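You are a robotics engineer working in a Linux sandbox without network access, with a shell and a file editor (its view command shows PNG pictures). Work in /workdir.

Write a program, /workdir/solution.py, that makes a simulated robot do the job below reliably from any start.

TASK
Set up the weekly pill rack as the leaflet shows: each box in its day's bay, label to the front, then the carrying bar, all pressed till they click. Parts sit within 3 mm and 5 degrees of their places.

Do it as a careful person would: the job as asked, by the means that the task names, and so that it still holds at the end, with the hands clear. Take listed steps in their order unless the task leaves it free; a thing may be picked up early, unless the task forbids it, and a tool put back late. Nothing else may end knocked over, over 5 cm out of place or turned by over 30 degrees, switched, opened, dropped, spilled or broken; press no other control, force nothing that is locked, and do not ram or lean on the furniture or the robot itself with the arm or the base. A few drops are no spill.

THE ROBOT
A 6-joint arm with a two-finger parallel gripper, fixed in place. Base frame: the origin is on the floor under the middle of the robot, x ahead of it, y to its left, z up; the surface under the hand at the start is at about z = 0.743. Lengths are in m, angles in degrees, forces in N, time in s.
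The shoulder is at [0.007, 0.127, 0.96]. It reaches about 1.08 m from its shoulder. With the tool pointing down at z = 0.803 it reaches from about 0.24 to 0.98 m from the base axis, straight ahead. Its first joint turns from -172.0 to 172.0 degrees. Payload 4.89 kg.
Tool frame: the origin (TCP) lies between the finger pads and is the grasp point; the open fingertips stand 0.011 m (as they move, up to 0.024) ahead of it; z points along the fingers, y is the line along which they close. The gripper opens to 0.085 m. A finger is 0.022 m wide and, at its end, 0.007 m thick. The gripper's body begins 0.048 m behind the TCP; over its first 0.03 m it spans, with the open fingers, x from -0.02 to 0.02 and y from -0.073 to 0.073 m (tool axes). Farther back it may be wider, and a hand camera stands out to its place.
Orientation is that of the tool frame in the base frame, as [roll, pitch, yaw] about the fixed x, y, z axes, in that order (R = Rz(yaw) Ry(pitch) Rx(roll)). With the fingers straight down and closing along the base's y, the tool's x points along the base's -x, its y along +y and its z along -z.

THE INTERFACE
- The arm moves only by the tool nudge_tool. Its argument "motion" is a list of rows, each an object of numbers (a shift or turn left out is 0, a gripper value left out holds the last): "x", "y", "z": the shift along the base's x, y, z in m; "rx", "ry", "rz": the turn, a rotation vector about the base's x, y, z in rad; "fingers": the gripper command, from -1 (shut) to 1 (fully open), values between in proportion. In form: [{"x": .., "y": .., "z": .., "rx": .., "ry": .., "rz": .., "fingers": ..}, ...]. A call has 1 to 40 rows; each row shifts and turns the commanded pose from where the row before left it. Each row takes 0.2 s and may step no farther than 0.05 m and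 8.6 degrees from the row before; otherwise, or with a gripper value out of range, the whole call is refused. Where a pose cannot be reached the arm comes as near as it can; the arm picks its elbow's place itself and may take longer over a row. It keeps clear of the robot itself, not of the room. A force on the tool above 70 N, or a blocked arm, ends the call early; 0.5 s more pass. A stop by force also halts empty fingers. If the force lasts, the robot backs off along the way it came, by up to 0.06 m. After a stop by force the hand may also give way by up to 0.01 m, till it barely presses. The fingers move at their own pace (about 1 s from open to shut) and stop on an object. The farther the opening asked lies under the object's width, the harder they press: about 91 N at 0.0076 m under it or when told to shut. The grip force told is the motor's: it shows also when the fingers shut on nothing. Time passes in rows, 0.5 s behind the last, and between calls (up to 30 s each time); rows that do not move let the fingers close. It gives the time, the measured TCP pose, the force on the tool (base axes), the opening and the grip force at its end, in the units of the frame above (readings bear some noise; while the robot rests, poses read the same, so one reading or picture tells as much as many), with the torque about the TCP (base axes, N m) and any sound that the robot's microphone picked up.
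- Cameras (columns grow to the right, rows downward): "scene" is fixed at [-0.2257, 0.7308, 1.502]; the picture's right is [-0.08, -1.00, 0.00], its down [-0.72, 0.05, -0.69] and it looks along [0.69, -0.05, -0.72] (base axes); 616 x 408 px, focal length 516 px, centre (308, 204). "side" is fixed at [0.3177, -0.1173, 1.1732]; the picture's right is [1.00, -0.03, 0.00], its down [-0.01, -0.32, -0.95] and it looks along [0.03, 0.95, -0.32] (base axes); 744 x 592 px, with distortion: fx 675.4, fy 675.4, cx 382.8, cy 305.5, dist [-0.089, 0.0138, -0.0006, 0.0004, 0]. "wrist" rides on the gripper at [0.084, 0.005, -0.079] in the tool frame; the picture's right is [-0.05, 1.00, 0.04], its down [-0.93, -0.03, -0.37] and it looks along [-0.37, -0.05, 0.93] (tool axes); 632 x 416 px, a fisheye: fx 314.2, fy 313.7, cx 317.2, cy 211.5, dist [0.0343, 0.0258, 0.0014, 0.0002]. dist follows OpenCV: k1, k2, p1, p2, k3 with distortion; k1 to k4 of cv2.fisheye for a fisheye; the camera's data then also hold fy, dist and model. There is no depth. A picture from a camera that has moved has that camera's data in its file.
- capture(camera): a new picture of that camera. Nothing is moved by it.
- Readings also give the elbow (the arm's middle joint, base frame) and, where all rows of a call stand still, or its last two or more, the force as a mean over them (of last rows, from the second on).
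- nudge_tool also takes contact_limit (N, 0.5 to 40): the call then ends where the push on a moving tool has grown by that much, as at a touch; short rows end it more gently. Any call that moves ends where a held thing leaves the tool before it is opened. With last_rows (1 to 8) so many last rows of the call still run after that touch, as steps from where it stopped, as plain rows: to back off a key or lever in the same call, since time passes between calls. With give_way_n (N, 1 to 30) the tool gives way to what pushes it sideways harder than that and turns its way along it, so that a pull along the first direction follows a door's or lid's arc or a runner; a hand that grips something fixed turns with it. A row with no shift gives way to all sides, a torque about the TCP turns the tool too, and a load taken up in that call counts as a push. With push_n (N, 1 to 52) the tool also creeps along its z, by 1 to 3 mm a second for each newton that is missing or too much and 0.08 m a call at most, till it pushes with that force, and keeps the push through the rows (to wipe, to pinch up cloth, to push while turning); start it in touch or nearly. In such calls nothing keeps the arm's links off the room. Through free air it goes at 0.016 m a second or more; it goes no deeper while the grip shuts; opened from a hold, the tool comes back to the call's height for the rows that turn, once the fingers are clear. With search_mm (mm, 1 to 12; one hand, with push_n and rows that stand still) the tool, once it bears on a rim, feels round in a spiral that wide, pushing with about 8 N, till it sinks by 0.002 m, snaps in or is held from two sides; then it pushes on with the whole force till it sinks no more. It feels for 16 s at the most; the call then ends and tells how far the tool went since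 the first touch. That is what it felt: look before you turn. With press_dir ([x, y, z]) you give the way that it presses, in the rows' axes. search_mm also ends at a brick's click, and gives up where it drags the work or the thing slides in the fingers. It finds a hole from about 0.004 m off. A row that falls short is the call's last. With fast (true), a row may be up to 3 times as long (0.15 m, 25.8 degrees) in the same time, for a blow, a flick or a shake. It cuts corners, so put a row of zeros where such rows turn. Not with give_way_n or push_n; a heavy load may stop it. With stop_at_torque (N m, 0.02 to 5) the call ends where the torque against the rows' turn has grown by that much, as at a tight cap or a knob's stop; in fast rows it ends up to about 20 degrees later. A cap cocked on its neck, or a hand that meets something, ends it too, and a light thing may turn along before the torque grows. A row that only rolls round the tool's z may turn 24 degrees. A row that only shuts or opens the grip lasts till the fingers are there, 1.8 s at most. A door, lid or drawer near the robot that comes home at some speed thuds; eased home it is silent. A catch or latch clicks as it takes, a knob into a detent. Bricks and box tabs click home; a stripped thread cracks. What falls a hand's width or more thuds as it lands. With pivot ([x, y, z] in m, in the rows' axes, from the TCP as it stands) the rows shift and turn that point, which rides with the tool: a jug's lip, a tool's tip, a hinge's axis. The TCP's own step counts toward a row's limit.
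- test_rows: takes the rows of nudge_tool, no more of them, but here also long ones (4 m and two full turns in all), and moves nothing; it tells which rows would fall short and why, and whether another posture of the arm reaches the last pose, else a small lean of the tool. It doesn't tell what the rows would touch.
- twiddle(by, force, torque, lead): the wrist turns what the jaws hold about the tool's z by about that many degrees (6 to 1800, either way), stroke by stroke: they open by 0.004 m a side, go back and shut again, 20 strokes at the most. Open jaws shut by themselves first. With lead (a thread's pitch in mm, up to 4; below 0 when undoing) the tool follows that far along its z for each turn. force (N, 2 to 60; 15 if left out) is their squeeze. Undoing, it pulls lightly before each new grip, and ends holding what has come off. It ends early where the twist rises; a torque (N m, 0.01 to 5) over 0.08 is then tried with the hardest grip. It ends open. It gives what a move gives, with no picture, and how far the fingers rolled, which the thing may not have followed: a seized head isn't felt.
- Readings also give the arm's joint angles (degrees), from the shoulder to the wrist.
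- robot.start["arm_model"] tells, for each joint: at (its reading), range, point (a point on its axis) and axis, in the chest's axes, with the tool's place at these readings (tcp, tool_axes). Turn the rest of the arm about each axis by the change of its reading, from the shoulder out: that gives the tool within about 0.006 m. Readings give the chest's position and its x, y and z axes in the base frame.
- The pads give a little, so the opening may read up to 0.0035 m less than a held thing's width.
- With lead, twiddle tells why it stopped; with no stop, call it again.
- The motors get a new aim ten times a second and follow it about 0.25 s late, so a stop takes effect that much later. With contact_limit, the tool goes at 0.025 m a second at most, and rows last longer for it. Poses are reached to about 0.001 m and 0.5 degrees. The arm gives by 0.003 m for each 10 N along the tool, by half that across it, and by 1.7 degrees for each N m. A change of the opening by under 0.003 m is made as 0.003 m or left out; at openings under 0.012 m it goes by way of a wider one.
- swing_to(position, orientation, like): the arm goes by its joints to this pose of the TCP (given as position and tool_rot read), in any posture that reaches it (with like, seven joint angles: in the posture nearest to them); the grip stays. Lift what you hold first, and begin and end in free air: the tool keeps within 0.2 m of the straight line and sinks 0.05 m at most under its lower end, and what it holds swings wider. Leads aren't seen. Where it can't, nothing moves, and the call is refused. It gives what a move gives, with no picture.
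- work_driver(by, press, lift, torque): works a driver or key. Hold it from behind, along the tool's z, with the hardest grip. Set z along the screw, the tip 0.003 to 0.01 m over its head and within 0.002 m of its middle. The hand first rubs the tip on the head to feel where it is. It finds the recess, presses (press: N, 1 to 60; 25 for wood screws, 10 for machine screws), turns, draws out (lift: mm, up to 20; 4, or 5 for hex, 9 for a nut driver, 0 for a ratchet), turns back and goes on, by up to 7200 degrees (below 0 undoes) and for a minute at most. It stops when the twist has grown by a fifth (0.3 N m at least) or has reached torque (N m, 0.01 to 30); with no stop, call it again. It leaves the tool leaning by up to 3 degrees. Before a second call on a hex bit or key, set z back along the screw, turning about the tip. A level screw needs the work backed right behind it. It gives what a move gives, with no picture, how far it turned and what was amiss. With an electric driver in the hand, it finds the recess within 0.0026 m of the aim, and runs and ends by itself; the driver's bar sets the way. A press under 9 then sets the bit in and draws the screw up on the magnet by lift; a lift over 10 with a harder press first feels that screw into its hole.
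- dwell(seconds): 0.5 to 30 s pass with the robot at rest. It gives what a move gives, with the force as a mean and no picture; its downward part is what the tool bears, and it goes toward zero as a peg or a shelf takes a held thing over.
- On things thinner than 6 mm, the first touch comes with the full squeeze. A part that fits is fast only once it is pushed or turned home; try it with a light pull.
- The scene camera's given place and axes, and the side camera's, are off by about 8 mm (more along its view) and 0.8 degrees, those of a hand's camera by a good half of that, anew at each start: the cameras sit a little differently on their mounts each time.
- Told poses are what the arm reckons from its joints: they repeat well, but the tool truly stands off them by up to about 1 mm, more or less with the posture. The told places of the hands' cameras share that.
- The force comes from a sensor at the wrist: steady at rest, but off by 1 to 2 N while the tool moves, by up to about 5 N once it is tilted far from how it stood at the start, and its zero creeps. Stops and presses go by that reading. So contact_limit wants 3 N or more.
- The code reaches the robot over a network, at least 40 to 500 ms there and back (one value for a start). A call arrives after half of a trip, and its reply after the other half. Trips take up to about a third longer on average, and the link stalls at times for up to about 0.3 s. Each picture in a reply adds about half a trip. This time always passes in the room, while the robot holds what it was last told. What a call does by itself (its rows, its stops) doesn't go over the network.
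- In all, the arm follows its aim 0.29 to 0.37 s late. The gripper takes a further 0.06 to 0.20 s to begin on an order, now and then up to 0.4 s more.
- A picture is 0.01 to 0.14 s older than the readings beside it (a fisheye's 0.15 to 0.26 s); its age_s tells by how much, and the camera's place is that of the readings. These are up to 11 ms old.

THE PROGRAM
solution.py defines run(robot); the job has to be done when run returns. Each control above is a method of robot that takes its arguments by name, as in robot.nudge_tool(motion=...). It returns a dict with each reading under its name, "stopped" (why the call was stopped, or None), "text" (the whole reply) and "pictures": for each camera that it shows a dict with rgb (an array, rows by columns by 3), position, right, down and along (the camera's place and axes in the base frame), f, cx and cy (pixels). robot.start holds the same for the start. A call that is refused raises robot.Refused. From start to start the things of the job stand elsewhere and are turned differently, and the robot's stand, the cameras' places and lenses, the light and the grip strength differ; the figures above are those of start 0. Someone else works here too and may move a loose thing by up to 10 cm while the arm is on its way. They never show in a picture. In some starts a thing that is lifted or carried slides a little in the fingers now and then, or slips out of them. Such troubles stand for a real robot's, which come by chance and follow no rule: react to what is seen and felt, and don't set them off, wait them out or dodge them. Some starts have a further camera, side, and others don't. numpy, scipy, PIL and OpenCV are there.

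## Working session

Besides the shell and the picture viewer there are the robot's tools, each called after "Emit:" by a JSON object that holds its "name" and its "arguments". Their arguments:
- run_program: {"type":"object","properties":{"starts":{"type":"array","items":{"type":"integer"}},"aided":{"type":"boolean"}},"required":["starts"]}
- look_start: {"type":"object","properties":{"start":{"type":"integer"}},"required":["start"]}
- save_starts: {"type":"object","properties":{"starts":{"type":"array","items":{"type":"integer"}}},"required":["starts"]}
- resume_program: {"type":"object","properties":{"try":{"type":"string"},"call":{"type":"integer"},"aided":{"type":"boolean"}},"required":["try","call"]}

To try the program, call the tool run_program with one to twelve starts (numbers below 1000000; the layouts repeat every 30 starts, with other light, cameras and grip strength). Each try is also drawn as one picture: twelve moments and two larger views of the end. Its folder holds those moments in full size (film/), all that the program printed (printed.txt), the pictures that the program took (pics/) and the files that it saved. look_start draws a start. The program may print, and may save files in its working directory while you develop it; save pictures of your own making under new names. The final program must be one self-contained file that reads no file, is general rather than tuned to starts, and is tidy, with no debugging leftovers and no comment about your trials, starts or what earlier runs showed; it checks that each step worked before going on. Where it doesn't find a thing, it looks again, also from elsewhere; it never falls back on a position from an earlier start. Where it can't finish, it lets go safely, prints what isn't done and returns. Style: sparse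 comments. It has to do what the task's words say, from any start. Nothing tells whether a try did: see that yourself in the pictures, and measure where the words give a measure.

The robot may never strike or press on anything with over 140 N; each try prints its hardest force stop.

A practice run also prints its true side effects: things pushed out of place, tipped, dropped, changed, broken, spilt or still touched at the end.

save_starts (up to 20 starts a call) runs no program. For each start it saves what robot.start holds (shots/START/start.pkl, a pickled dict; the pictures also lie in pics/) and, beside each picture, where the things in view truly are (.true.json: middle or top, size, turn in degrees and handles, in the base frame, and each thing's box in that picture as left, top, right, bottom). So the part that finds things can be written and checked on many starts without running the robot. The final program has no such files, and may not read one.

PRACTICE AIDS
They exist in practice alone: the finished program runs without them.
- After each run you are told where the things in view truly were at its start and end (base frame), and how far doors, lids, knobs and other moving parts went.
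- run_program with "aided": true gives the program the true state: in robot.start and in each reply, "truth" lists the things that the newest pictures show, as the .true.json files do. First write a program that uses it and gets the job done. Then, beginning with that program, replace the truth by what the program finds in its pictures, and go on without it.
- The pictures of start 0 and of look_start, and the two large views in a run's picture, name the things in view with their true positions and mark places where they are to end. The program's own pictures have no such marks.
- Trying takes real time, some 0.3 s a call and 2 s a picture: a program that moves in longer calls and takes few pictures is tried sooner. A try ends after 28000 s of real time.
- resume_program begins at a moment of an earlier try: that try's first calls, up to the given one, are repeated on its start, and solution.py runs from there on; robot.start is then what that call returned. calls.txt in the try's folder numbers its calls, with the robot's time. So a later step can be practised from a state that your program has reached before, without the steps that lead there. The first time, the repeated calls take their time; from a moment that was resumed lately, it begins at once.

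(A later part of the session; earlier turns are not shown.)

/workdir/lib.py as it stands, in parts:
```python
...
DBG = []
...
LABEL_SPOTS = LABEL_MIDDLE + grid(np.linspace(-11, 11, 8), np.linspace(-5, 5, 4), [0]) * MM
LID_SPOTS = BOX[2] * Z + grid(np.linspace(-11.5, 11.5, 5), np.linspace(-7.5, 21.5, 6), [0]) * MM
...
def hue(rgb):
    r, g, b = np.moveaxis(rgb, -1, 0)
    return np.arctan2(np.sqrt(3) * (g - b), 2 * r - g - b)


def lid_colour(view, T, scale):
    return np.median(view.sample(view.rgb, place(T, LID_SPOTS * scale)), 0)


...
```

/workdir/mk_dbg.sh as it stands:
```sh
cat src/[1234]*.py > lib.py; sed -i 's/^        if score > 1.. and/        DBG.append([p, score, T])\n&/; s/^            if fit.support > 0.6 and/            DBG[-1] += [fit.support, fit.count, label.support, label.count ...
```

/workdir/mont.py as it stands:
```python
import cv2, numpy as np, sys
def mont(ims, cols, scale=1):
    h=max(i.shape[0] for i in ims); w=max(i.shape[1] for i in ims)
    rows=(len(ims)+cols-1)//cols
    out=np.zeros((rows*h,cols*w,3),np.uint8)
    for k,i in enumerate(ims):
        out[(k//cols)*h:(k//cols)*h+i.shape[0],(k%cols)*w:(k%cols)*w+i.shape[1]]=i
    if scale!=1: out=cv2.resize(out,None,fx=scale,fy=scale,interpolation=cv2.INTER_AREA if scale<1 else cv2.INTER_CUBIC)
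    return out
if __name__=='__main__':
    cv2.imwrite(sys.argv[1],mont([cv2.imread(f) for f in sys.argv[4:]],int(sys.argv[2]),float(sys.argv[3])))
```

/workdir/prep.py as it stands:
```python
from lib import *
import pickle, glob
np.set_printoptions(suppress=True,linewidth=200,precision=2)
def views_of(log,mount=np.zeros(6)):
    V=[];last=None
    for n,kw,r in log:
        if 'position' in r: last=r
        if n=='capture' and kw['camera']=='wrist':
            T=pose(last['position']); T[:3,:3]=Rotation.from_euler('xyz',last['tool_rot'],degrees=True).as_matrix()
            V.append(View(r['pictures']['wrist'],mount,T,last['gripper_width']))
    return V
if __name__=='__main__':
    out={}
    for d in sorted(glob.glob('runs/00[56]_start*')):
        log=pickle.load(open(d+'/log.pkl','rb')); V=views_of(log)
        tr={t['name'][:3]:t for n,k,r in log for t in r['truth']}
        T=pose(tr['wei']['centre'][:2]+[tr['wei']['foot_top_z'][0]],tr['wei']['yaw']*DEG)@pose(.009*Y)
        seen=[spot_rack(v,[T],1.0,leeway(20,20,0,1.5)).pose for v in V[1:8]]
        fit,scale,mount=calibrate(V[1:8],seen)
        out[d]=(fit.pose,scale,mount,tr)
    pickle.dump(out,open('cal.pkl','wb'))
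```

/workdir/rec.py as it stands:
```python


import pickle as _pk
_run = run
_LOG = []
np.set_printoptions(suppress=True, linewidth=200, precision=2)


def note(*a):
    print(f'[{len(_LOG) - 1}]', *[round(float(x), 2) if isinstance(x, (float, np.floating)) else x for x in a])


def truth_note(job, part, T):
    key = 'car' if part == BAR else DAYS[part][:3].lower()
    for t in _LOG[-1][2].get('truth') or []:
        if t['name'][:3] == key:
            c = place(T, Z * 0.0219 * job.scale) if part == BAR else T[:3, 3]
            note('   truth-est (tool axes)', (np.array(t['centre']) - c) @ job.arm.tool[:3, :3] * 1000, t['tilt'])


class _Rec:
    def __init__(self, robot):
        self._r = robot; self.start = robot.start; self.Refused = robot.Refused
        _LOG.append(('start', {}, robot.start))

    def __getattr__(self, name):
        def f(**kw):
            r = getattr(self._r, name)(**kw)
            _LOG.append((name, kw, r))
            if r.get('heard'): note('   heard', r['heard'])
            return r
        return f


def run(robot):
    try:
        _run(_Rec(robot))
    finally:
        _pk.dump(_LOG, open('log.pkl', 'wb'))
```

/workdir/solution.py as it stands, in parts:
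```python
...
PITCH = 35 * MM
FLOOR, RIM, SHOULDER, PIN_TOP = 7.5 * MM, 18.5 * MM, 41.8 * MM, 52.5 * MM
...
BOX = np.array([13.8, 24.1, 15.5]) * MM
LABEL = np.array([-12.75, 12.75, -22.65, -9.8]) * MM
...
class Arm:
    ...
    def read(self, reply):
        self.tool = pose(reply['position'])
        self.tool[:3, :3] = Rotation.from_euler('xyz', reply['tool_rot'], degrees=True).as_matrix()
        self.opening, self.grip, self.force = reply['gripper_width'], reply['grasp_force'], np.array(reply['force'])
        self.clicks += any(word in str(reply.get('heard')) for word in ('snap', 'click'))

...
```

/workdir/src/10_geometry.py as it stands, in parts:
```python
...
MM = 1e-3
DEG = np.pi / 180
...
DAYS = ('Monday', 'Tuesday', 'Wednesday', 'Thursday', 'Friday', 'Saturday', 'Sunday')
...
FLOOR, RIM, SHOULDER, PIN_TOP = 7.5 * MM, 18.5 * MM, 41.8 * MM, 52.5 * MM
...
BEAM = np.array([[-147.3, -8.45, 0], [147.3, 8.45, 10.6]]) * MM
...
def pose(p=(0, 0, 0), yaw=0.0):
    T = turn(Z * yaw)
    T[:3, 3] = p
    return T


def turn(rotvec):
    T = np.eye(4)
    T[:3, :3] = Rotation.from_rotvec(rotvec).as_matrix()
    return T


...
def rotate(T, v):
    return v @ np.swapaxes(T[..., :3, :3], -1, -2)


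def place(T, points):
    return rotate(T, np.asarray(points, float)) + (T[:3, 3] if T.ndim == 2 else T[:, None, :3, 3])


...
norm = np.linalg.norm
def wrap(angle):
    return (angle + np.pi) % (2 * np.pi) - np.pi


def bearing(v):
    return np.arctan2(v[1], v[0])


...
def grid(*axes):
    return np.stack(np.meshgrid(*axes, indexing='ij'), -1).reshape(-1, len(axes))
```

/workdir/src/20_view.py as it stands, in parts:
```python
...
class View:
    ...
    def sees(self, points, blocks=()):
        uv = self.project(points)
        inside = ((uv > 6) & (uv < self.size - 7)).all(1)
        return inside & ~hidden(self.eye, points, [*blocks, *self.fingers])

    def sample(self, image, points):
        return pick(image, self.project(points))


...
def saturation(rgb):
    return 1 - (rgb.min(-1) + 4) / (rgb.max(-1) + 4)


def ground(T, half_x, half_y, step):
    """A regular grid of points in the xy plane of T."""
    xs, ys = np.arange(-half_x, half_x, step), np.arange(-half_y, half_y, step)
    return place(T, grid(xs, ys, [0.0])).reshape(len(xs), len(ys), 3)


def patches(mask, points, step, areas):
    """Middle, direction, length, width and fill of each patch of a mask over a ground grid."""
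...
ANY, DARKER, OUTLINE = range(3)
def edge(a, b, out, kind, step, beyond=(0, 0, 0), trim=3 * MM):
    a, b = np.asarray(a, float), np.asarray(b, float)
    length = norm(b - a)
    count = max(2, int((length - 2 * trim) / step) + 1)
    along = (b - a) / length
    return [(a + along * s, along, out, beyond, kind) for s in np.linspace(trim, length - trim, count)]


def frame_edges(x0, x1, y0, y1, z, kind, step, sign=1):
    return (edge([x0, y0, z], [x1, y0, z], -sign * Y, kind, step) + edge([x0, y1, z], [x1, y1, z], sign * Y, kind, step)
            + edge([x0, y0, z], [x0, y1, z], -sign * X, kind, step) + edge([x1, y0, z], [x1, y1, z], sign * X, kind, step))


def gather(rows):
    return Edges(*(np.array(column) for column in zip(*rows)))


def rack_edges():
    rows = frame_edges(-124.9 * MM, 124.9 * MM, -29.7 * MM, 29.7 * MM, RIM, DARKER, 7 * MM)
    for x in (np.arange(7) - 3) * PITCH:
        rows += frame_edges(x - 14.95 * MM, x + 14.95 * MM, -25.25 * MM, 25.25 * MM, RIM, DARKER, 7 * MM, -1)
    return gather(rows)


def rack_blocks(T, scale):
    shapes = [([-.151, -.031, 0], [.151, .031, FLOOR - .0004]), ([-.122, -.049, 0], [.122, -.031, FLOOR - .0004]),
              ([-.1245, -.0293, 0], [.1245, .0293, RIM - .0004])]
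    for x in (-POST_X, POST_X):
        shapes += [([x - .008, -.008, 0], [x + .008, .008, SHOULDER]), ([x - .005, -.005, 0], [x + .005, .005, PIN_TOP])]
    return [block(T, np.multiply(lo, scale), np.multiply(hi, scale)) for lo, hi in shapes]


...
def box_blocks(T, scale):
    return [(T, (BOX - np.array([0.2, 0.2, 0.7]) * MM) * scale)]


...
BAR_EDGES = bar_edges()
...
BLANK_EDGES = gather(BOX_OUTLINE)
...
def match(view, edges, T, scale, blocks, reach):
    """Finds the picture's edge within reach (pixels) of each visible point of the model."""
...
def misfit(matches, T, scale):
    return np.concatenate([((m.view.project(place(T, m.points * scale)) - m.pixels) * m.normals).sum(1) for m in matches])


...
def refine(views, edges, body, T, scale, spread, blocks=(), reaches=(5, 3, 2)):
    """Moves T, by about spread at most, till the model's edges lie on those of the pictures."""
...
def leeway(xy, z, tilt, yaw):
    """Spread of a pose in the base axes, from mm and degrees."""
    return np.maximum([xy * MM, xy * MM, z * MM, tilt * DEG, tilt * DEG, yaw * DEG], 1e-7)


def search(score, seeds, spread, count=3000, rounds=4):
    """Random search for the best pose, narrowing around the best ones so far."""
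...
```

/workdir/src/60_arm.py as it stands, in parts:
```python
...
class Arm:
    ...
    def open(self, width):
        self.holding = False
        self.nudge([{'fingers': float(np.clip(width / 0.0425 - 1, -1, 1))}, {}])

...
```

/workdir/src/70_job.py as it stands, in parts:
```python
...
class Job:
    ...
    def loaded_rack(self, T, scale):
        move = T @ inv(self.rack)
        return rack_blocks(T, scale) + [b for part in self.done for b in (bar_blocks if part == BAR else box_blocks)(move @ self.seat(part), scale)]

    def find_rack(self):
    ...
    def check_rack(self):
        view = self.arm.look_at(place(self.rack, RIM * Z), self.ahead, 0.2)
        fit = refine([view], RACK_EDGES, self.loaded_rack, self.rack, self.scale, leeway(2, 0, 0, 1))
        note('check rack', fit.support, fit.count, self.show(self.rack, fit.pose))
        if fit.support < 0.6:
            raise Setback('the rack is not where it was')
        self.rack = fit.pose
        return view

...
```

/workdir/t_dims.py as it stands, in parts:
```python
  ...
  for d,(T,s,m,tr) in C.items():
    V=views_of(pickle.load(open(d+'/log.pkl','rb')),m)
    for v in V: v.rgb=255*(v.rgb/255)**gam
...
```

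View /workdir/runs/008_start0/film.png

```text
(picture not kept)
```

```bash
cd /workdir && cat t_dims.py | head -40; sh mk_dbg.sh; cat > t_d2.py <<'EOF'
from prep import *
C=pickle.load(open('cal.pkl','rb'))
z=FLOOR
E={'stripfront':edge([-.1225,-.0495,z],[.1225,-.0495,z],-Y,DARKER,7*MM),
'stripL':edge([-.1225,-.0495,z],[-.1225,-.033,z],-X,DARKER,2*MM),
'stripR':edge([.1225,-.0495,z],[.1225,-.033,z],X,DARKER,2*MM),
'plateL':edge([-.151,-.0313,z],[-.151,.0313,z],-X,DARKER,3*MM),
'plateR':edge([.151,-.0313,z],[.151,.0313,z],X,DARKER,3*MM),
'plateB':edge([.127,.0313,z],[.151,.0313,z],Y,DARKER,3*MM)+edge([-.127,.0313,z],[-.151,.0313,z],Y,DARKER,3*MM),
'plateF':edge([.127,-.0313,z],[.151,-.0313,z],-Y,DARKER,3*MM)+edge([-.127,-.0313,z],[-.151,-.0313,z],-Y,DARKER,3*MM)}
R={k:[[] for _ in range(7)] for k in E}
for d,(T,s,m,tr) in C.items():
    V=views_of(pickle.load(open(d+'/log.pkl','rb')),m)
    for i,v in enumerate(V[1:8]):
        for k,e in E.items():
            e=gather(e); M=match(v,e,T,s,rack_blocks(T,s),3)
            if len(M.points)>2:
                a=misfit([M],T,s); b=misfit([M],T@pose(e.out[0]*MM),s)
                R[k][i].append(np.median(-a/(b-a)))
for k in R: print(k,*[f'{np.mean(r):6.2f}±{np.std(r):.2f}' if r else '     -     ' for r in R[k]])
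EOF
python3 t_d2.py
```

```text
from prep import *
import lib
C=pickle.load(open('cal.pkl','rb')); DB=pickle.load(open('boxes.pkl','rb'))
LE=gather(frame_edges(*LABEL, BOX[2], DARKER, 1.5 * MM))
for gam in (1,2.0):
  A=[]
  for d,(T,s,m,tr) in C.items():
    V=views_of(pickle.load(open(d+'/log.pkl','rb')),m)
    for v in V: v.rgb=255*(v.rgb/255)**gam
    obs=[];P0=[]
    poses={j:DB[(d,j)][0][1] for j in range(7) if (d,j) in DB}
    for j,B in poses.items():
        for i in range(1,13):
            bl=rack_blocks(T,s)+[b for k,Q in poses.items() if k!=j for b in box_blocks(Q,s)]
            if not V[i].sees(B[None,:3,3]).all(): continue
            f=refine([V[i]],BOX_EDGES,box_blocks,B,s,leeway(2,0,0,2),bl,(3,2))
            if f.count<50: continue
            bl+=box_blocks(f.pose,s)
            obs.append((len(P0),match(V[i],LE,f.pose,s,bl,2),match(V[i],BLANK_EDGES,f.pose,s,bl,2.5)))
        P0.append(B)
    def F(x):
        r=[]
        for k,a,b in obs:
            B=nudged(P0[k],[*x[9+3*k:11+3*k],0,0,0,x[11+3*k]*10])
            P=a.points.copy()
            for ax,val,dx in ((0,LABEL[0],-x[0]),(0,LABEL[1],x[0]),(1,LABEL[2],x[1]),(1,LABEL[3],x[2])): P[np.isclose(a.points[:,ax],val),ax]+=dx
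            P[:,2]+=x[3]; r.append(misfit([a._replace(points=P)],B,s))
            P=b.points.copy(); top=np.isclose(P[:,2],BOX[2]); bot=np.isclose(P[:,2],-BOX[2])
            P[:,:2]*=1+np.where(top[:,None],x[4:6],x[4:6]+x[8])/BOX[:2]; P[top,2]+=x[6]; P[bot,2]+=x[7]
            r.append(misfit([b._replace(points=P)],B,s))
        return np.concatenate(r)
    r=least_squares(F,np.zeros(9+3*len(P0)),loss='cauchy',f_scale=.5,x_scale=1e-3)
    A.append(r.x[:9]*1000)
  print(gam,'lx ly0 ly1 lz hx hy top bot body',np.mean(A,0),np.std(A,0))
stripfront  -0.13±0.21  -0.04±0.10  -0.76±0.17  -0.71±0.13  -0.64±0.15  -0.74±0.21  -0.30±0.14
stripL  -0.62±0.20  -0.99±0.18      -           -       -0.76±0.20  -0.74±0.82  -0.75±0.14
stripR  -0.69±0.14  -1.04±0.32  -0.84±0.84  -0.78±0.12      -       -0.23±0.12  -1.01±0.17
plateL  -0.78±0.21  -1.21±0.22      -           -       -0.92±0.22  -1.27±0.81  -0.89±0.17
plateR  -0.92±0.14  -1.33±0.37  -1.27±1.23  -0.93±0.18      -           -       -1.29±0.18
plateB  -0.84±0.20  -1.14±0.21   0.14±0.25  -0.50±0.12  -0.47±0.09   0.06±0.11  -0.82±0.13
plateF   0.19±0.22   0.28±0.11   0.42±0.33  -0.26±0.16  -0.32±0.18   0.23±0.43   0.06±0.14
```

```bash
cd /workdir && python3 - <<'EOF'
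p='src/20_view.py'; s=open(p).read()
s=s.replace('''def rack_edges():
    rows = frame_edges(-124.9 * MM, 124.9 * MM, -29.7 * MM, 29.7 * MM, RIM, DARKER, 7 * MM)
    for x in (np.arange(7) - 3) * PITCH:
        rows += frame_edges(x - 14.95 * MM, x + 14.95 * MM, -25.25 * MM, 25.25 * MM, RIM, DARKER, 7 * MM, -1)
    return gather(rows)
''','''def rack_edges(filled=()):
    rows = frame_edges(-124.9 * MM, 124.9 * MM, -29.7 * MM, 29.7 * MM, RIM, DARKER, 7 * MM)
    for day in range(7):
        x = (day - 3) * PITCH
        if day in filled:
            rows = [r for r in rows if abs(r[0][0] - x) > PITCH / 2]
            rows += frame_edges(*(LABEL + [x, x, 0, 0]), FLOOR + 2 * BOX[2], DARKER, 4 * MM)
        else:
            rows += frame_edges(x - 14.95 * MM, x + 14.95 * MM, -25.25 * MM, 25.25 * MM, RIM, DARKER, 7 * MM, -1)
    if filled:
        rows += edge([-.1217, -.0492, FLOOR], [.1217, -.0492, FLOOR], -Y, DARKER, 7 * MM)
        rows += [r for r in frame_edges(-.15, .15, -.0313, .0305, FLOOR, DARKER, 4 * MM) if abs(r[0][0]) > 0.13]
    return gather(rows)
''')
open(p,'w').write(s)
p='src/70_job.py'; s=open(p).read()
s=s.replace("RACK_EDGES, self.loaded_rack","rack_edges(self.done), self.loaded_rack")
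open(p,'w').write(s)
p='rec.py'; s=open(p).read()
s=s.replace("else x for x in a])","else x for x in a], file=open('notes.txt', 'a'))")
s=s.replace("            return r\n","            if 'stopped' in r and r['stopped'] and 'as much as was asked' not in r['stopped']: note('   STOPPED', r['stopped'])\n            return r\n")
open(p,'w').write(s)
EOF
cat src/*.py rec.py > solution.py; du -sh runs/008_start0
```

```text
87M	runs/008_start0
```

Emit:
{"name": "run_program", "arguments": {"starts": [3,5,6,10,13,17], "aided": true}}

```text
start 3: the program ran to its end; ended at 519 s after 275 calls; force stops 0; side effects: none; picture: runs/009_start3/film.png
truly, at the start (base frame, m): monday pill box middle [0.413, 0.785, 0.754], turned -13.0 degrees; tuesday pill box middle [0.671, 0.332, 0.754], turned -84.0 degrees; wednesday pill box middle [0.774, 0.38, 0.754], turned -36.0 degrees; thursday pill box middle [0.503, 0.749, 0.754], turned -82.0 degrees; friday pill box middle [0.395, 0.677, 0.754], turned 95.0 degrees; saturday pill box middle [0.724, 0.423, 0.754], turned -2.0 degrees; sunday pill box middle [0.32, 0.714, 0.754], turned -89.0 degrees; carrying bar middle [0.626, 0.594, 0.761], turned 137.0 degrees; weighted week rack middle [0.507, 0.519, 0.765], turned -51.0 degrees; grey project board middle [0.553, 0.555, 0.735], turned -51.0 degrees
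truly, at the end (base frame, m): monday pill box middle [0.451, 0.607, 0.762], turned -51.0 degrees; tuesday pill box middle [0.491, 0.554, 0.772], turned 128.0 degrees; wednesday pill box middle [0.527, 0.53, 0.772], turned -16.0 degrees; thursday pill box middle [0.469, 0.501, 0.763], turned -57.0 degrees; friday pill box middle [0.539, 0.497, 0.762], turned -51.0 degrees; saturday pill box middle [0.561, 0.47, 0.762], turned -51.0 degrees; sunday pill box middle [0.583, 0.443, 0.762], turned -51.0 degrees; carrying bar middle [0.514, 0.523, 0.809], turned 128.0 degrees; weighted week rack middle [0.51, 0.519, 0.765], turned -51.0 degrees; grey project board middle [0.555, 0.555, 0.735], turned -51.0 degrees; pill rack leaflet middle [0.75, 0.742, 0.864], turned -47.0 degrees
SETBACK the Tuesday box it slipped out of the fingers
SETBACK the Tuesday box it is nowhere to be seen
SETBACK the Wednesday box the arm did not get there
SETBACK the Wednesday box it is nowhere to be seen
SETBACK the Thursday box it slipped out of the fingers
SETBACK the Thursday box the arm did not get there

start 5: the program crashed; ended at 21 s after 11 calls; force stops 0; side effects: none; picture: runs/009_start5/film.png
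truly, at the start (base frame, m): monday pill box middle [0.384, 0.75, 0.758], turned 41.0 degrees; tuesday pill box middle [0.649, 0.294, 0.758], turned -58.0 degrees; wednesday pill box middle [0.727, 0.375, 0.758], turned -16.0 degrees; thursday pill box middle [0.344, 0.631, 0.758], turned 125.0 degrees; friday pill box middle [0.689, 0.434, 0.758], turned 136.0 degrees; saturday pill box middle [0.302, 0.675, 0.758], turned -138.0 degrees; sunday pill box middle [0.429, 0.694, 0.758], turned -39.0 degrees; carrying bar middle [0.572, 0.58, 0.764], turned 132.0 degrees
truly, at the end (base frame, m): monday pill box middle [0.384, 0.75, 0.758], turned 41.0 degrees; tuesday pill box middle [0.649, 0.294, 0.758], turned -58.0 degrees; wednesday pill box middle [0.727, 0.375, 0.758], turned -16.0 degrees; thursday pill box middle [0.344, 0.631, 0.758], turned 125.0 degrees; friday pill box middle [0.689, 0.434, 0.758], turned 136.0 degrees; saturday pill box middle [0.302, 0.675, 0.758], turned -138.0 degrees; sunday pill box middle [0.429, 0.694, 0.758], turned -39.0 degrees; carrying bar middle [0.572, 0.58, 0.764], turned 132.0 degrees; weighted week rack middle [0.48, 0.496, 0.769], turned -48.0 degrees; grey project board middle [0.519, 0.531, 0.737], turned -48.0 degrees; pill rack leaflet middle [0.658, 0.816, 0.866], turned -44.0 degrees
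Traceback (most recent call last):
  File "solution.py", line 924, in run
    _run(_Rec(robot))
    ~~~~^^^^^^^^^^^^^
  File "solution.py", line 875, in run
    job.find_rack()
    ~~~~~~~~~~~~~^^
  File "solution.py", line 704, in find_rack
    views.append(arm.look_at(place(T, [x, 0, RIM]), bearing(T[:3, 0]) + heading * DEG, distance, lean * DEG))
                 ~~~~~~~~~~~^^^^^^^^^^^^^^^^^^^^^^^^^^^^^^^^^^^^^^^^^^^^^^^^^^^^^^^^^^^^^^^^^^^^^^^^^^^^^^^^
  File "solution.py", line 647, in look_at
    self.move(T)
    ~~~~~~~~~^^^
  File "solution.py", line 598, in move
    raise Setback('the arm did not get there')
<run_path>.Setback: the arm did not get there

start 6: the program crashed; ended at 21 s after 11 calls; force stops 0; side effects: none; picture: runs/009_start6/film.png
truly, at the start (base frame, m): monday pill box middle [0.346, 0.687, 0.771], turned 148.0 degrees; tuesday pill box middle [0.755, 0.342, 0.771], turned 115.0 degrees; wednesday pill box middle [0.355, 0.615, 0.771], turned 174.0 degrees; thursday pill box middle [0.473, 0.685, 0.771], turned -12.0 degrees; friday pill box middle [0.733, 0.396, 0.771], turned 83.0 degrees; saturday pill box middle [0.42, 0.727, 0.771], turned 53.0 degrees; sunday pill box middle [0.663, 0.271, 0.771], turned -21.0 degrees; carrying bar middle [0.607, 0.561, 0.778], turned 129.0 degrees; weighted week rack middle [0.512, 0.471, 0.782], turned -50.0 degrees; grey project board middle [0.555, 0.507, 0.752], turned -50.0 degrees
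truly, at the end (base frame, m): monday pill box middle [0.346, 0.687, 0.771], turned 148.0 degrees; tuesday pill box middle [0.755, 0.342, 0.771], turned 115.0 degrees; wednesday pill box middle [0.355, 0.615, 0.771], turned 174.0 degrees; thursday pill box middle [0.473, 0.685, 0.771], turned -12.0 degrees; friday pill box middle [0.733, 0.396, 0.771], turned 83.0 degrees; saturday pill box middle [0.42, 0.727, 0.771], turned 53.0 degrees; sunday pill box middle [0.663, 0.271, 0.771], turned -21.0 degrees; carrying bar middle [0.607, 0.561, 0.778], turned 129.0 degrees; weighted week rack middle [0.512, 0.471, 0.782], turned -50.0 degrees; grey project board middle [0.555, 0.507, 0.752], turned -50.0 degrees; pill rack leaflet middle [0.758, 0.678, 0.881], turned -53.0 degrees
Traceback (most recent call last):
  File "solution.py", line 924, in run
    _run(_Rec(robot))
    ~~~~^^^^^^^^^^^^^
  File "solution.py", line 875, in run
    job.find_rack()
    ~~~~~~~~~~~~~^^
  File "solution.py", line 704, in find_rack
    views.append(arm.look_at(place(T, [x, 0, RIM]), bearing(T[:3, 0]) + heading * DEG, distance, lean * DEG))
                 ~~~~~~~~~~~^^^^^^^^^^^^^^^^^^^^^^^^^^^^^^^^^^^^^^^^^^^^^^^^^^^^^^^^^^^^^^^^^^^^^^^^^^^^^^^^
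  File "solution.py", line 647, in look_at
    self.move(T)
    ~~~~~~~~~^^^
  File "solution.py", line 598, in move
    raise Setback('the arm did not get there')
<run_path>.Setback: the arm did not get there

start 10: the program ran to its end; ended at 519 s after 280 calls; force stops 0; side effects: none; picture: runs/009_start10/film.png
truly, at the start (base frame, m): monday pill box middle [0.427, 0.752, 0.766], turned 162.0 degrees; tuesday pill box middle [0.713, 0.414, 0.766], turned -27.0 degrees; wednesday pill box middle [0.773, 0.386, 0.766], turned -77.0 degrees; thursday pill box middle [0.661, 0.305, 0.766], turned -119.0 degrees; friday pill box middle [0.357, 0.732, 0.766], turned -176.0 degrees; saturday pill box middle [0.493, 0.742, 0.766], turned 63.0 degrees; sunday pill box middle [0.378, 0.648, 0.766], turned -132.0 degrees; carrying bar middle [0.621, 0.611, 0.772], turned 124.0 degrees
truly, at the end (base frame, m): monday pill box middle [0.46, 0.594, 0.773], turned -51.0 degrees; tuesday pill box middle [0.482, 0.567, 0.773], turned -51.0 degrees; wednesday pill box middle [0.504, 0.541, 0.773], turned -50.0 degrees; thursday pill box middle [0.526, 0.514, 0.773], turned -50.0 degrees; friday pill box middle [0.548, 0.487, 0.773], turned -51.0 degrees; saturday pill box middle [0.569, 0.461, 0.773], turned -51.0 degrees; sunday pill box middle [0.591, 0.434, 0.773], turned -51.0 degrees; carrying bar middle [0.526, 0.514, 0.813], turned 129.0 degrees; weighted week rack middle [0.519, 0.508, 0.776], turned -51.0 degrees; grey project board middle [0.561, 0.543, 0.746], turned -51.0 degrees; pill rack leaflet middle [0.718, 0.778, 0.875], turned -47.0 degrees
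SETBACK the Tuesday box it is no longer there

start 13: the program crashed; ended at 22 s after 11 calls; force stops 0; side effects: none; picture: runs/009_start13/film.png
truly, at the start (base frame, m): monday pill box middle [0.322, 0.65, 0.768], turned -33.0 degrees; tuesday pill box middle [0.415, 0.734, 0.768], turned -134.0 degrees; wednesday pill box middle [0.363, 0.768, 0.768], turned 170.0 degrees; thursday pill box middle [0.305, 0.707, 0.768], turned 106.0 degrees; friday pill box middle [0.623, 0.311, 0.768], turned 10.0 degrees; saturday pill box middle [0.682, 0.459, 0.768], turned -21.0 degrees; sunday pill box middle [0.734, 0.404, 0.768], turned 115.0 degrees; carrying bar middle [0.552, 0.592, 0.775], turned -49.0 degrees; weighted week rack middle [0.455, 0.504, 0.779], turned -46.0 degrees; grey project board middle [0.497, 0.545, 0.748], turned -46.0 degrees
truly, at the end (base frame, m): monday pill box middle [0.322, 0.65, 0.768], turned -33.0 degrees; tuesday pill box middle [0.415, 0.734, 0.768], turned -134.0 degrees; wednesday pill box middle [0.363, 0.768, 0.768], turned 170.0 degrees; thursday pill box middle [0.305, 0.707, 0.768], turned 106.0 degrees; friday pill box middle [0.623, 0.311, 0.768], turned 10.0 degrees; saturday pill box middle [0.682, 0.459, 0.768], turned -21.0 degrees; sunday pill box middle [0.734, 0.404, 0.768], turned 115.0 degrees; carrying bar middle [0.552, 0.592, 0.775], turned -49.0 degrees; weighted week rack middle [0.455, 0.504, 0.779], turned -46.0 degrees; grey project board middle [0.497, 0.545, 0.748], turned -46.0 degrees; pill rack leaflet middle [0.693, 0.756, 0.877], turned -35.0 degrees
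Traceback (most recent call last):
  File "solution.py", line 924, in run
    _run(_Rec(robot))
    ~~~~^^^^^^^^^^^^^
  File "solution.py", line 875, in run
    job.find_rack()
    ~~~~~~~~~~~~~^^
  File "solution.py", line 704, in find_rack
    views.append(arm.look_at(place(T, [x, 0, RIM]), bearing(T[:3, 0]) + heading * DEG, distance, lean * DEG))
                 ~~~~~~~~~~~^^^^^^^^^^^^^^^^^^^^^^^^^^^^^^^^^^^^^^^^^^^^^^^^^^^^^^^^^^^^^^^^^^^^^^^^^^^^^^^^
  File "solution.py", line 647, in look_at
    self.move(T)
    ~~~~~~~~~^^^
  File "solution.py", line 598, in move
    raise Setback('the arm did not get there')
<run_path>.Setback: the arm did not get there

start 17: the program crashed; ended at 3 s after 1 calls; force stops 0; side effects: none; picture: runs/009_start17/film.png
truly, at the start (base frame, m): monday pill box middle [0.722, 0.359, 0.759], turned 76.0 degrees; tuesday pill box middle [0.668, 0.405, 0.759], turned -55.0 degrees; wednesday pill box middle [0.412, 0.736, 0.759], turned -37.0 degrees; thursday pill box middle [0.345, 0.631, 0.759], turned 159.0 degrees; friday pill box middle [0.463, 0.707, 0.759], turned -73.0 degrees; saturday pill box middle [0.325, 0.683, 0.759], turned 120.0 degrees; sunday pill box middle [0.661, 0.29, 0.759], turned -77.0 degrees; carrying bar middle [0.595, 0.58, 0.765], turned -39.0 degrees
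truly, at the end (base frame, m): monday pill box middle [0.722, 0.359, 0.759], turned 76.0 degrees; tuesday pill box middle [0.668, 0.405, 0.759], turned -55.0 degrees; wednesday pill box middle [0.412, 0.736, 0.759], turned -37.0 degrees; thursday pill box middle [0.345, 0.631, 0.759], turned 159.0 degrees; friday pill box middle [0.463, 0.707, 0.759], turned -73.0 degrees; saturday pill box middle [0.325, 0.683, 0.759], turned 120.0 degrees; sunday pill box middle [0.661, 0.29, 0.759], turned -77.0 degrees; carrying bar middle [0.595, 0.58, 0.765], turned -39.0 degrees
Traceback (most recent call last):
  File "solution.py", line 924, in run
    _run(_Rec(robot))
    ~~~~^^^^^^^^^^^^^
  File "solution.py", line 875, in run
    job.find_rack()
    ~~~~~~~~~~~~~^^
  File "solution.py", line 698, in find_rack
    view = arm.look_at(place(guess, [0, .03, 0]), bearing(guess[:3, 1]), 0.43)
  File "solution.py", line 647, in look_at
    self.move(T)
    ~~~~~~~~~^^^
  File "solution.py", line 598, in move
    raise Setback('the arm did not get there')
<run_path>.Setback: the arm did not get there
```

```bash
cd /workdir; for s in 5 6 13 17; do python3 -c "
import pickle
L=pickle.load(open('runs/009_start$s/log.pkl','rb'))
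print(len(L[-1][1]['motion'])); print('\n'.join(l for l in L[-1][2]['text'].split('\n') if not l.startswith(('chest','force','moment','mean','gr','time','elbow'))))
"; done; grep -v "truth-est\|  day\|press" runs/009_start3/notes.txt | head -60; grep -A12 "Tuesday" runs/009_start10/notes.txt
```

```text
26
position: [0.4875, 0.4993, 0.8749]
tool_rot: [-179.6, -15.2, 41.6]
joint angles: [37.1, 26.3, 0.0, 105.1, 146.5, 88.4, 175.6]
out of reach, approached as far as the arm can: row 12 (row 12: joint 6 at its end (1 is at the shoulder); short by 0.003 m and 4.0 degrees)
joints allow a turn about the tool's z of: [0.0, -350.0]
26
position: [0.518, 0.4734, 0.8786]
tool_rot: [-179.8, -15.0, 38.7]
joint angles: [33.7, 26.1, 0.0, 104.5, 145.5, 88.5, 175.1]
out of reach, approached as far as the arm can: row 13 (row 13: joint 6 at its end (1 is at the shoulder); short by 0.005 m and 8.0 degrees)
joints allow a turn about the tool's z of: [0.0, -350.0]
26
position: [0.4679, 0.5114, 0.8864]
tool_rot: [-179.9, -15.0, 43.9]
joint angles: [39.1, 24.9, 0.0, 104.9, 144.8, 88.6, 175.3]
out of reach, approached as far as the arm can: row 12 (row 12: joint 6 at its end (1 is at the shoulder); short by 0.004 m and 4.0 degrees)
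joints allow a turn about the tool's z of: [0.0, -350.0]
31
position: [0.0837, 0.3763, 1.0]
tool_rot: [179.7, -0.3, -175.1]
joint angles: [65.4, -16.4, 0.0, 125.1, 108.8, 89.6, 60.5]
out of reach, approached as far as the arm can: row 3 (row 3: the arm would meet the robot's body; short by 0.01 m and 1.0 degrees)
joints allow a turn about the tool's z of: [110.0, -230.0]
[16] rack 0.99 1.0 [ 1.16  2.03 13.93 -4.47  1.81 -0.52]
[22] the Monday box
[27]  above 0.87 0.81 83 [ 0.23  0.06 -0.29 -0.04  0.12  0.37]
[27]  clearance 50.01
[29]  grasped 49.3 41.8 [ 0.07 -0.43 21.05]
[30]  in hand 1.0 64 [-1.04  0.14  1.07] [-0.12  0.73 -0.05]
[33]  in hand 0.98 63 [-1.17 -0.29  1.15] [-0.11  0.65 -0.17]
[33]  rack at hover 1.0 133 [-0.49  0.24  0.   -0.   -0.   -0.01]
[35]  in hand 0.95 61 [-1.44 -0.15  1.46] [-0.29  0.81 -0.03]
[36]  lowered True [-0.05 -0.05  1.26 -0.1   0.2  -0.1 ] [0.5 0.3 0.6]
[41]  touch 1.72
[44]    heard snap
[45]    STOPPED stopped in row 6: the held thing left the tool; the commanded pose is now the measured one
[49] check rack 0.99 277 [-0.17  0.76 -0.   -0.    0.   -0.05]
[49]  seated 0.97 71 [-1.12  0.75 -1.2   0.1  -0.28  0.18]
[49] the Tuesday box
[54]  above 0.89 0.85 87 [-0.02 -0.03 -0.3  -0.11 -0.29 -0.23]
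[54]  clearance 45.91
[57]  grasped 49.3 42.5 [ 0.03 -0.22 21.51]
[58]  in hand 0.96 74 [-0.5   0.2   0.92] [0.47 0.71 0.14]
[60]    STOPPED stopped in row 17: the held thing left the tool; the commanded pose is now the measured one
[79] the Wednesday box
[84]  above 0.87 0.81 83 [ 0.16  0.03 -0.22 -0.04 -0.16 -0.23]
[84]  clearance 38.62
[86]  grasped 49.3 35.1 [ 0.23  0.11 21.76]
[87]  in hand 1.0 72 [-0.89  0.32  1.33] [-0.43  0.88 -0.15]
[90]  in hand 0.94 72 [-0.57  0.35  0.95] [-0.37  1.05 -0.05]
[90]  rack at hover 0.83 134 [ 0.08  0.16 -0.    0.    0.   -0.07]
[110] the Thursday box
[115]  above 0.77 0.71 72 [-0.27  0.11 -0.36  0.01 -0.23 -0.46]
[115]  clearance 44.78
[121]  grasped 49.3 42.3 [ 0.77  0.54 21.3 ]
[122]  in hand 0.94 68 [-1.39  0.13  1.17] [ 0.61  0.57 -0.32]
[123]    STOPPED stopped in row 6: the held thing left the tool; the commanded pose is now the measured one
[130]  above 0.79 0.76 78 [-0.15 -0.07 -0.05 -0.07 -0.13 -0.41]
[130]  clearance 46.66
[136]  grasped 49.3 41.9 [-0.33 -0.2  21.36]
[137]  in hand 0.98 63 [-1.03  0.31  1.21] [0.19 0.94 0.09]
[140]  in hand 0.94 63 [-0.93  0.29  1.6 ] [0.15 0.9  0.01]
[140]  rack at hover 0.7 90 [ 0.09  0.06 -0.    0.    0.   -0.04]
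[143] the Friday box
[148]  above 0.85 0.82 84 [0.05 0.18 0.21 0.08 0.12 0.11]
[148]  clearance 15.73
[154]  grasped 49.3 41.6 [-0.41 -0.27 21.23]
[155]  in hand 0.97 64 [-0.93  0.17  1.92] [-0.41  1.22  0.01]
[158]  in hand 0.98 64 [-1.27  0.03  2.07] [-0.19  1.07  0.08]
[158]  rack at hover 0.49 59 [ 0.23  0.38 -0.    0.    0.   -0.05]
[160]  in hand 0.88 56 [-1.75 -0.18  1.75] [-0.43  1.14  0.21]
[161]  lowered True [ 0.11  0.14  1.88 -0.2   0.1  -0.15] [ 0.2 -0.2  0.7]
[166]  touch 1.82
[167]    heard snap
[168]    STOPPED stopped in row 4: the held thing left the tool; the commanded pose is now the measured one
[172] check rack 0.73 192 [ 0.16  0.14  0.   -0.    0.   -0.01]
[172]  seated 0.89 65 [ 0.55  1.03 -1.55  0.66  0.16  0.03]
[172] the Saturday box
[177]  above 0.85 0.76 78 [ 0.18  0.01 -0.36 -0.12  0.2   0.2 ]
[177]  clearance 22.3
[180]  grasped 49.3 42.9 [ 0.01  0.32 21.43]
[181]  in hand 0.98 64 [-1.11  0.03  1.21] [-0.36  1.21  0.14]
[184]  in hand 0.95 70 [-0.69  0.1   0.93] [-0.38  0.98  0.07]
[51] the Tuesday box
[53]   day 1 [0.85 0.15] 1 1
[53]   day 2 [0.85 0.06] 2 2
[56]  above 0.49 0.0 0 [-0.05  0.04 -0.22 -0.13 -0.01  0.08]
[60]   day 2 [0.85 0.07] 2 2
[62]   day 5 [0.81 0.08] 5 5
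[62]   day 4 [ 0.88 -0.01] 4 4
[62]   day 6 [0.82 0.5 ] 6 6
[66]   day 2 [0.77 0.08] 2 2
[66]   day 1 [0.85 0.17] 1 1
[66]   day 3 [0.78 0.23] 3 3
[68]   day 1 [0.86 0.18] 1 1
[68]   day 3 [0.77 0.25] 3 3
```

```bash
cd /workdir && cat > pic.py <<'EOF'
import pickle,sys,cv2
from mont import mont
L=pickle.load(open('runs/'+sys.argv[1]+'/log.pkl','rb'))
ims=[]
for i in map(int,sys.argv[4:]):
    while L[i][0]!='capture': i+=1
    im=list(L[i][2]['pictures'].values())[0]['rgb'][:,:,::-1].copy(); cv2.putText(im,str(i),(5,25),0,.8,(0,255,255),2); ims.append(im)
cv2.imwrite('tmp/a.png',mont(ims,int(sys.argv[2]),float(sys.argv[3])))
EOF
python3 pic.py 009_start3 2 0.9 68 90 158 172; python3 -c "
import pickle
L=pickle.load(open('runs/009_start3/log.pkl','rb'))
for i in (45,60,123): print(L[i][2]['position'],L[i][2]['gripper_width'],L[i][2]['grasp_force'],L[i][2].get('heard'))
for i in (130,172):
  for t in L[i][2]['truth']: print(i,t['name'],t['centre'],t['yaw'],t['tilt'])
"
```

```text
[0.4491, 0.6067, 0.8013] 0.0039 0.1 None
[0.4713, 0.5791, 0.8375] 0.0447 0.1 None
[0.5036, 0.7493, 0.8369] 0.0447 0.1 None
130 monday pill box [0.449, 0.607, 0.762] -51.0 0
130 tuesday pill box [0.492, 0.554, 0.771] -32.0 62
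130 wednesday pill box [0.535, 0.526, 0.772] -140.0 90
130 thursday pill box [0.503, 0.75, 0.754] -80.0 0
130 friday pill box [0.395, 0.677, 0.754] 95.0 0
130 saturday pill box [0.724, 0.423, 0.754] -2.0 0
130 sunday pill box [0.32, 0.715, 0.754] -89.0 0
130 carrying bar [0.626, 0.594, 0.761] 137.0 0
130 grey project board [0.553, 0.556, 0.735] -51.0 0
130 pill rack leaflet [0.75, 0.742, 0.864] -47.0 0
130 weighted week rack [0.508, 0.52, 0.765] -51.0 0
172 monday pill box [0.45, 0.608, 0.762] -51.0 0
172 tuesday pill box [0.486, 0.561, 0.771] -51.0 63
172 wednesday pill box [0.523, 0.532, 0.772] -21.0 67
172 thursday pill box [0.468, 0.501, 0.764] -59.0 28
172 friday pill box [0.537, 0.498, 0.762] -51.0 0
172 saturday pill box [0.724, 0.423, 0.754] -2.0 0
172 sunday pill box [0.32, 0.715, 0.754] -89.0 0
172 carrying bar [0.626, 0.594, 0.761] 137.0 0
172 weighted week rack [0.508, 0.52, 0.765] -51.0 0
172 grey project board [0.553, 0.556, 0.735] -51.0 0
172 pill rack leaflet [0.75, 0.742, 0.864] -47.0 0
```

View /workdir/tmp/a.png

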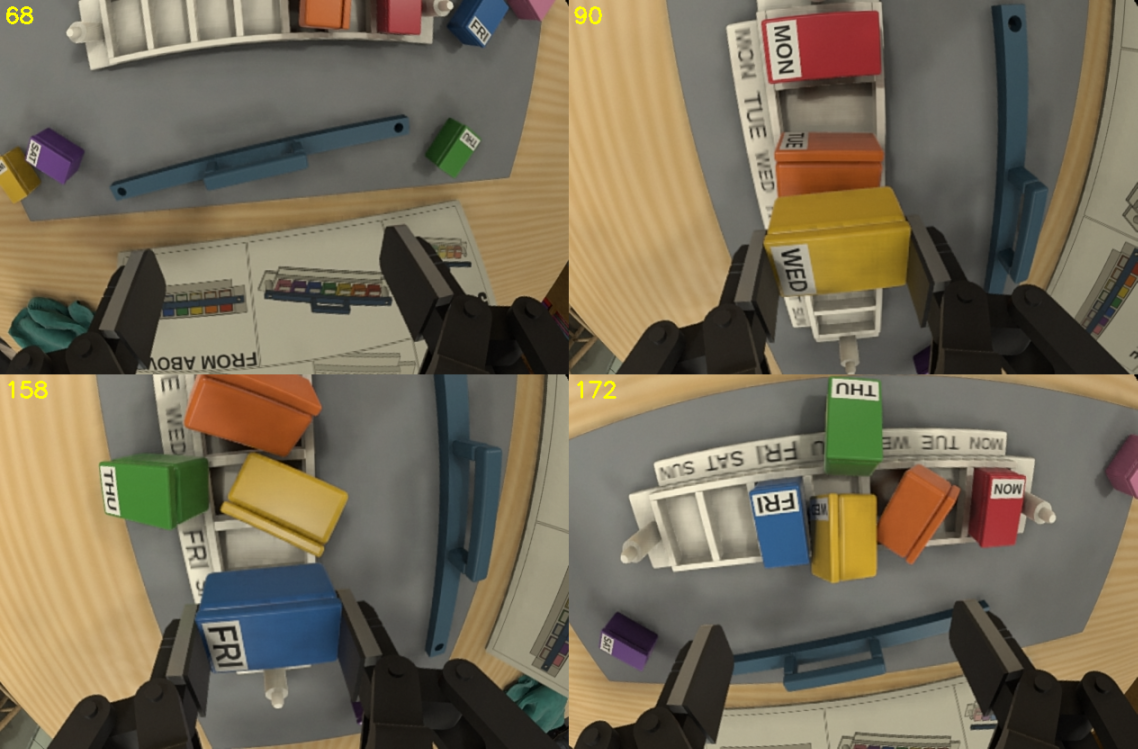

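```bash
cd /workdir && sh mk_dbg.sh; cat > t_col.py <<'EOF'
from prep import *
C=pickle.load(open('cal.pkl','rb')); DB=pickle.load(open('boxes.pkl','rb'))
R=[[] for _ in range(7)]
for d,(T,s,m,tr) in C.items():
    V=views_of(pickle.load(open(d+'/log.pkl','rb')),m)
    grey=np.median(V[1].sample(V[1].rgb, place(T, grid(np.linspace(-.1, .1, 40), [.045, .055], [0]))), 0)
    for v in V: v.rgb=(v.rgb*grey.mean()/grey).astype(np.float32)
    tab=V[0].sample(V[0].rgb,place(T,grid(np.linspace(-.1,.1,40),[-.11,-.12],[0])))
    print(d[-7:],'table',np.percentile(hue(tab)/DEG,[10,90]),np.percentile(saturation(tab),[10,90]),np.median(tab,0))
    for j in range(7):
        if (d,j) not in DB: continue
        B=DB[(d,j)][0][1]; lids=[];sides=[]
        bl=rack_blocks(T,s)+[b for k in range(7) if (d,k) in DB for b in box_blocks(DB[(d,k)][0][1],s)]
        for v in V[8:12]:
            if not v.sees(place(B,LID_SPOTS*s),bl).all(): continue
            lids.append(lid_colour(v,B,s))
            for n in (X,-X,Y,-Y):
                p=place(B,(n*BOX+grid([-.005,0,.005],[-.005,0,.005],[-.003,.003])*(1-abs(n)))*s)
                w=v.eye-p[0]
                if v.sees(p,bl).all() and rotate(B,n)@w/norm(w)>.25: sides.append(np.median(v.sample(v.rgb,p),0))
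        lid=np.median(lids,0)
        for c in sides: R[j].append([hue(lid)/DEG,saturation(lid),wrap(hue(c)-hue(lid))/DEG,hue(c)/DEG,saturation(c),c.max()])
for j in range(7): print(DAYS[j][:3],*[np.percentile(c,[2,50,98]) for c in np.array(R[j]).T])
EOF
python3 t_col.py
```

```text
_start3 table [34.84 36.24] [0.36 0.43] [189.03 157.02 110.77]
_start4 table [54.16 66.48] [0.24 0.29] [234.13 234.52 177.59]
_start0 table [38.14 40.77] [0.34 0.4 ] [171.51 147.72 104.71]
_start1 table [50.23 52.15] [0.31 0.37] [172.92 163.23 115.34]
start11 table [39.96 41.71] [0.25 0.3 ] [214.97 195.1  154.4 ]
start12 table [43.09 44.82] [0.45 0.49] [178.74 154.06  91.97]
start15 table [31.55 37.98] [0.22 0.27] [256.43 229.92 194.15]
start19 table [17.85 20.09] [0.31 0.35] [193.54 149.43 127.76]
_start2 table [46.53 47.74] [0.45 0.51] [201.48 179.02 105.77]
start23 table [46.33 47.59] [0.32 0.36] [161.47 148.07 104.39]
start24 table [48.51 50.11] [0.36 0.41] [158.47 146.46  96.79]
start26 table [39.63 54.8 ] [0.12 0.19] [249.44 242.62 214.48]
_start7 table [52.87 54.61] [0.26 0.31] [151.33 145.66 105.19]
_start8 table [24.03 26.29] [0.31 0.34] [151.26 122.4  101.37]
Mon [-8.59  1.67 11.55] [0.5  0.64 0.78] [-1.46 -0.55  1.81] [-8.85  0.73 13.36] [0.6  0.72 0.76] [ 76.59 103.44 157.64]
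Tue [17.96 27.56 34.45] [0.62 0.91 0.92] [-5.75 -3.44 -1.32] [12.22 23.73 32.05] [0.6  0.84 0.95] [ 59.05 110.24 152.23]
Wed [43.95 49.8  67.62] [0.54 0.79 0.94] [-14.37  -3.14  -0.78] [40.12 46.88 54.71] [0.58 0.76 0.94] [ 69.69 119.08 207.61]
Thu [105.54 116.88 121.6 ] [0.41 0.51 0.56] [-4.6   0.02  4.26] [108.63 116.7  120.66] [0.35 0.47 0.55] [ 40.84  75.72 116.05]
Fri [-144.21 -141.85 -135.76] [0.52 0.62 0.69] [-4.32  1.09  3.73] [-144.3  -141.35 -134.79] [0.51 0.61 0.66] [ 57.42 106.5  147.23]
Sat [-88.22 -82.11 -76.35] [0.42 0.45 0.56] [-1.23  2.62  7.13] [-87.17 -77.11 -73.92] [0.4  0.43 0.55] [ 52.72  78.39 108.71]
Sun [-29.35 -14.25  -8.8 ] [0.27 0.34 0.43] [-0.09  2.86 13.82] [-21.55 -10.77   2.35] [0.37 0.43 0.46] [ 76.04 100.08 200.52]
```

```bash
cd /workdir && cat > src/45_loose.py <<'EOF'
# ---------------------------------------------------------------- finding things by their colour

def colour_mask(view, angle, least):
    """How far each pixel has that hue, with at least that saturation."""
    rgb = cv2.GaussianBlur(view.rgb, (0, 0), 0.8)
    near = np.clip(2.5 - 0.3 * least * np.abs(wrap(hue(rgb) - angle)) / DEG, 0, 1)
    return (near * np.clip(5 * saturation(rgb) / least - 4.5, 0, 1) * (rgb.max(2) > 18)).astype(np.float32)


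def blobs(view, mask, region, radius):
    """Merits and places of the patches of a box's size in a mask."""
    points = ground(region, radius, radius, 2 * MM)
    flat = view.sample(mask, points)
    merit = cv2.GaussianBlur(flat, (0, 0), 5) - cv2.GaussianBlur(flat, (0, 0), 16)
    peaks = (merit > 0.2) & (merit == cv2.dilate(merit, np.ones((21, 21))))
    return list(zip(merit[peaks], points[peaks]))


def outline_score(views, masks, edges, scale):
    """A score of poses: the model should fill its mask and no more."""
    masks = [cv2.GaussianBlur(m, (0, 0), 1.5) for m in masks]
    points, out, beyond = (a[edges.kind != DARKER][::3] for a in (edges.points, edges.out, edges.beyond))
    inner, outer = (points * scale + s * 1.5 * MM * (out + beyond) for s in (-1, 1))

    def score(poses):
        total = 0
        for view, mask in zip(views, masks):
            spots = place(poses, inner)
            sight = view.eye - spots
            outline = (sight * rotate(poses, out)).sum(2) * (sight * rotate(poses, beyond)).sum(2) < 0
            contrast = view.sample(mask, spots) - view.sample(mask, place(poses, outer))
            total = total + (contrast * outline).sum(1) / (outline.sum(1) + 1e-9)
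        return total / len(views)
    return score


def label_evidence(views, masks, T, scale, blocks):
    """Positive where a label shows at its place on the lid, negative where the box's colour does."""
    spots, total = place(T, LABEL_SPOTS * scale), 0
    for view, mask in zip(views, masks):
        sight = view.eye - spots[0]
        seen = view.sees(spots, blocks) * max(sight @ T[:3, 2] / norm(sight) - 0.15, 0)
        total += (seen * (1 - 2 * view.sample(mask, spots))).mean()
    return total


def spot_box(views, masks, near, scale, blocks):
    """Fit of a box that lies anyhow near a point."""
    points = near + grid(*[np.arange(-40, 41, 4) * MM] * 3)
    votes = np.prod([v.sample(cv2.GaussianBlur(m, (0, 0), 14), points) for v, m in zip(views, masks)], 0)
    middle = points[votes.argmax()]
    score = outline_score(views, masks, BLANK_EDGES, scale)
    fits = []
    for rest, tilt in ((0 * X, 0), (90 * Y, 0), (90 * X, 0), (0 * X, 45), (90 * Y, 45), (90 * X, 45)):
        seeds = [pose(middle, yaw * DEG) @ turn(rest * DEG) for yaw in range(0, 180, 20)]
        T, _ = search(score, seeds, leeway(6, 8, tilt, 10), 2500)
        fits.append(refine(views, BLANK_EDGES, box_blocks, T, scale, leeway(3, 3, tilt / 9, 5), blocks, (3, 2, 2)))
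    best = max(fits, key=lambda fit: fit.support + score(fit.pose[None])[0])
    DBG.append([(round(f.support, 2), round(score(f.pose[None])[0], 2)) for f in fits])
    other = refine(views, BLANK_EDGES, box_blocks, best.pose @ turn(Y * np.pi / 2), scale, leeway(3, 3, 5, 5), blocks, (3, 2, 2))
    ways = [fit._replace(pose=fit.pose @ turn(np.pi * axis)) for fit in (best, other) for axis in (0 * X, X, Y, Z)]
    return max(ways, key=lambda fit: fit.support + label_evidence(views, masks, fit.pose, scale, blocks))


def spot_bar(views, masks, board, scale, blocks):
    """Fit of the bar, standing or lying on or near the board, or None."""
    points = ground(board @ pose(BEAM[1, 2] * Z), 0.5, 0.35, 2 * MM)
    score = outline_score(views, masks, BAR_EDGES, scale)
    seeds = [pose(p - BEAM[1, 2] * Z, yaw) for v, m in zip(views, masks)
             for p, yaw, length, width, _ in patches(v.sample(m, points) > 0.5, points, 2 * MM, (0.003, 0.02))
             if length > 0.2 and width < 0.13]
    if not seeds:
        return None
    T, merit = search(score, seeds, leeway(25, 0, 0, 6), 4000)
    fit = refine(views, BAR_EDGES, bar_blocks, T, scale, leeway(3, 0.7, 0.1, 1), blocks)
    return fit if merit > 0.3 and fit.support > 0.6 else None


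EOF
sh mk_dbg.sh; cat > t_tum.py <<'EOF'
from prep import *
import time, lib
L=pickle.load(open('runs/009_start3/log.pkl','rb'))
m=np.array([ 1.16,  2.03, 13.93, -4.47,  1.81, -0.52])*MM; s=0.996
V=dict(zip([i for i,l in enumerate(L) if l[0]=='capture'],views_of(L,m)))
R=pose([0.508,0.52,0.739],-51.3*DEG)@pose(.009*Y)
for ids,day,h,least in (((62,64,66),'tue',22,.54),((145,158,172),'tue',22,.54),((145,158,172),'wed',46,.54),((145,158,172),'thu',110,.25)):
    t=[t for t in L[ids[1]][2]['truth'] if t['name'][:3]==day][0]
    vs=[V[i] for i in ids if V[i].sees(np.array([t['centre']])).all()]
    t0=time.time()
    f=spot_box(vs,[colour_mask(v,h*DEG,least) for v in vs],np.array(t['centre'])+[.01,.01,-.015],s,rack_blocks(R,s))
    print(len(vs),day,t['centre'],t['yaw'],t['tilt'],'|',f.pose[:3,3]*1000,bearing(f.pose[:3,0])/DEG,np.arccos(f.pose[2,2])/DEG,f.support,time.time()-t0,np.array(lib.DBG[-1]).T)
EOF
python3 t_tum.py
```

```text
Traceback (most recent call last):
  File "/workdir/t_tum.py", line 9, in <module>
    vs=[V[i] for i in ids if V[i].sees(np.array([t['centre']])).all()]
                             ~^^^
KeyError: 62
```

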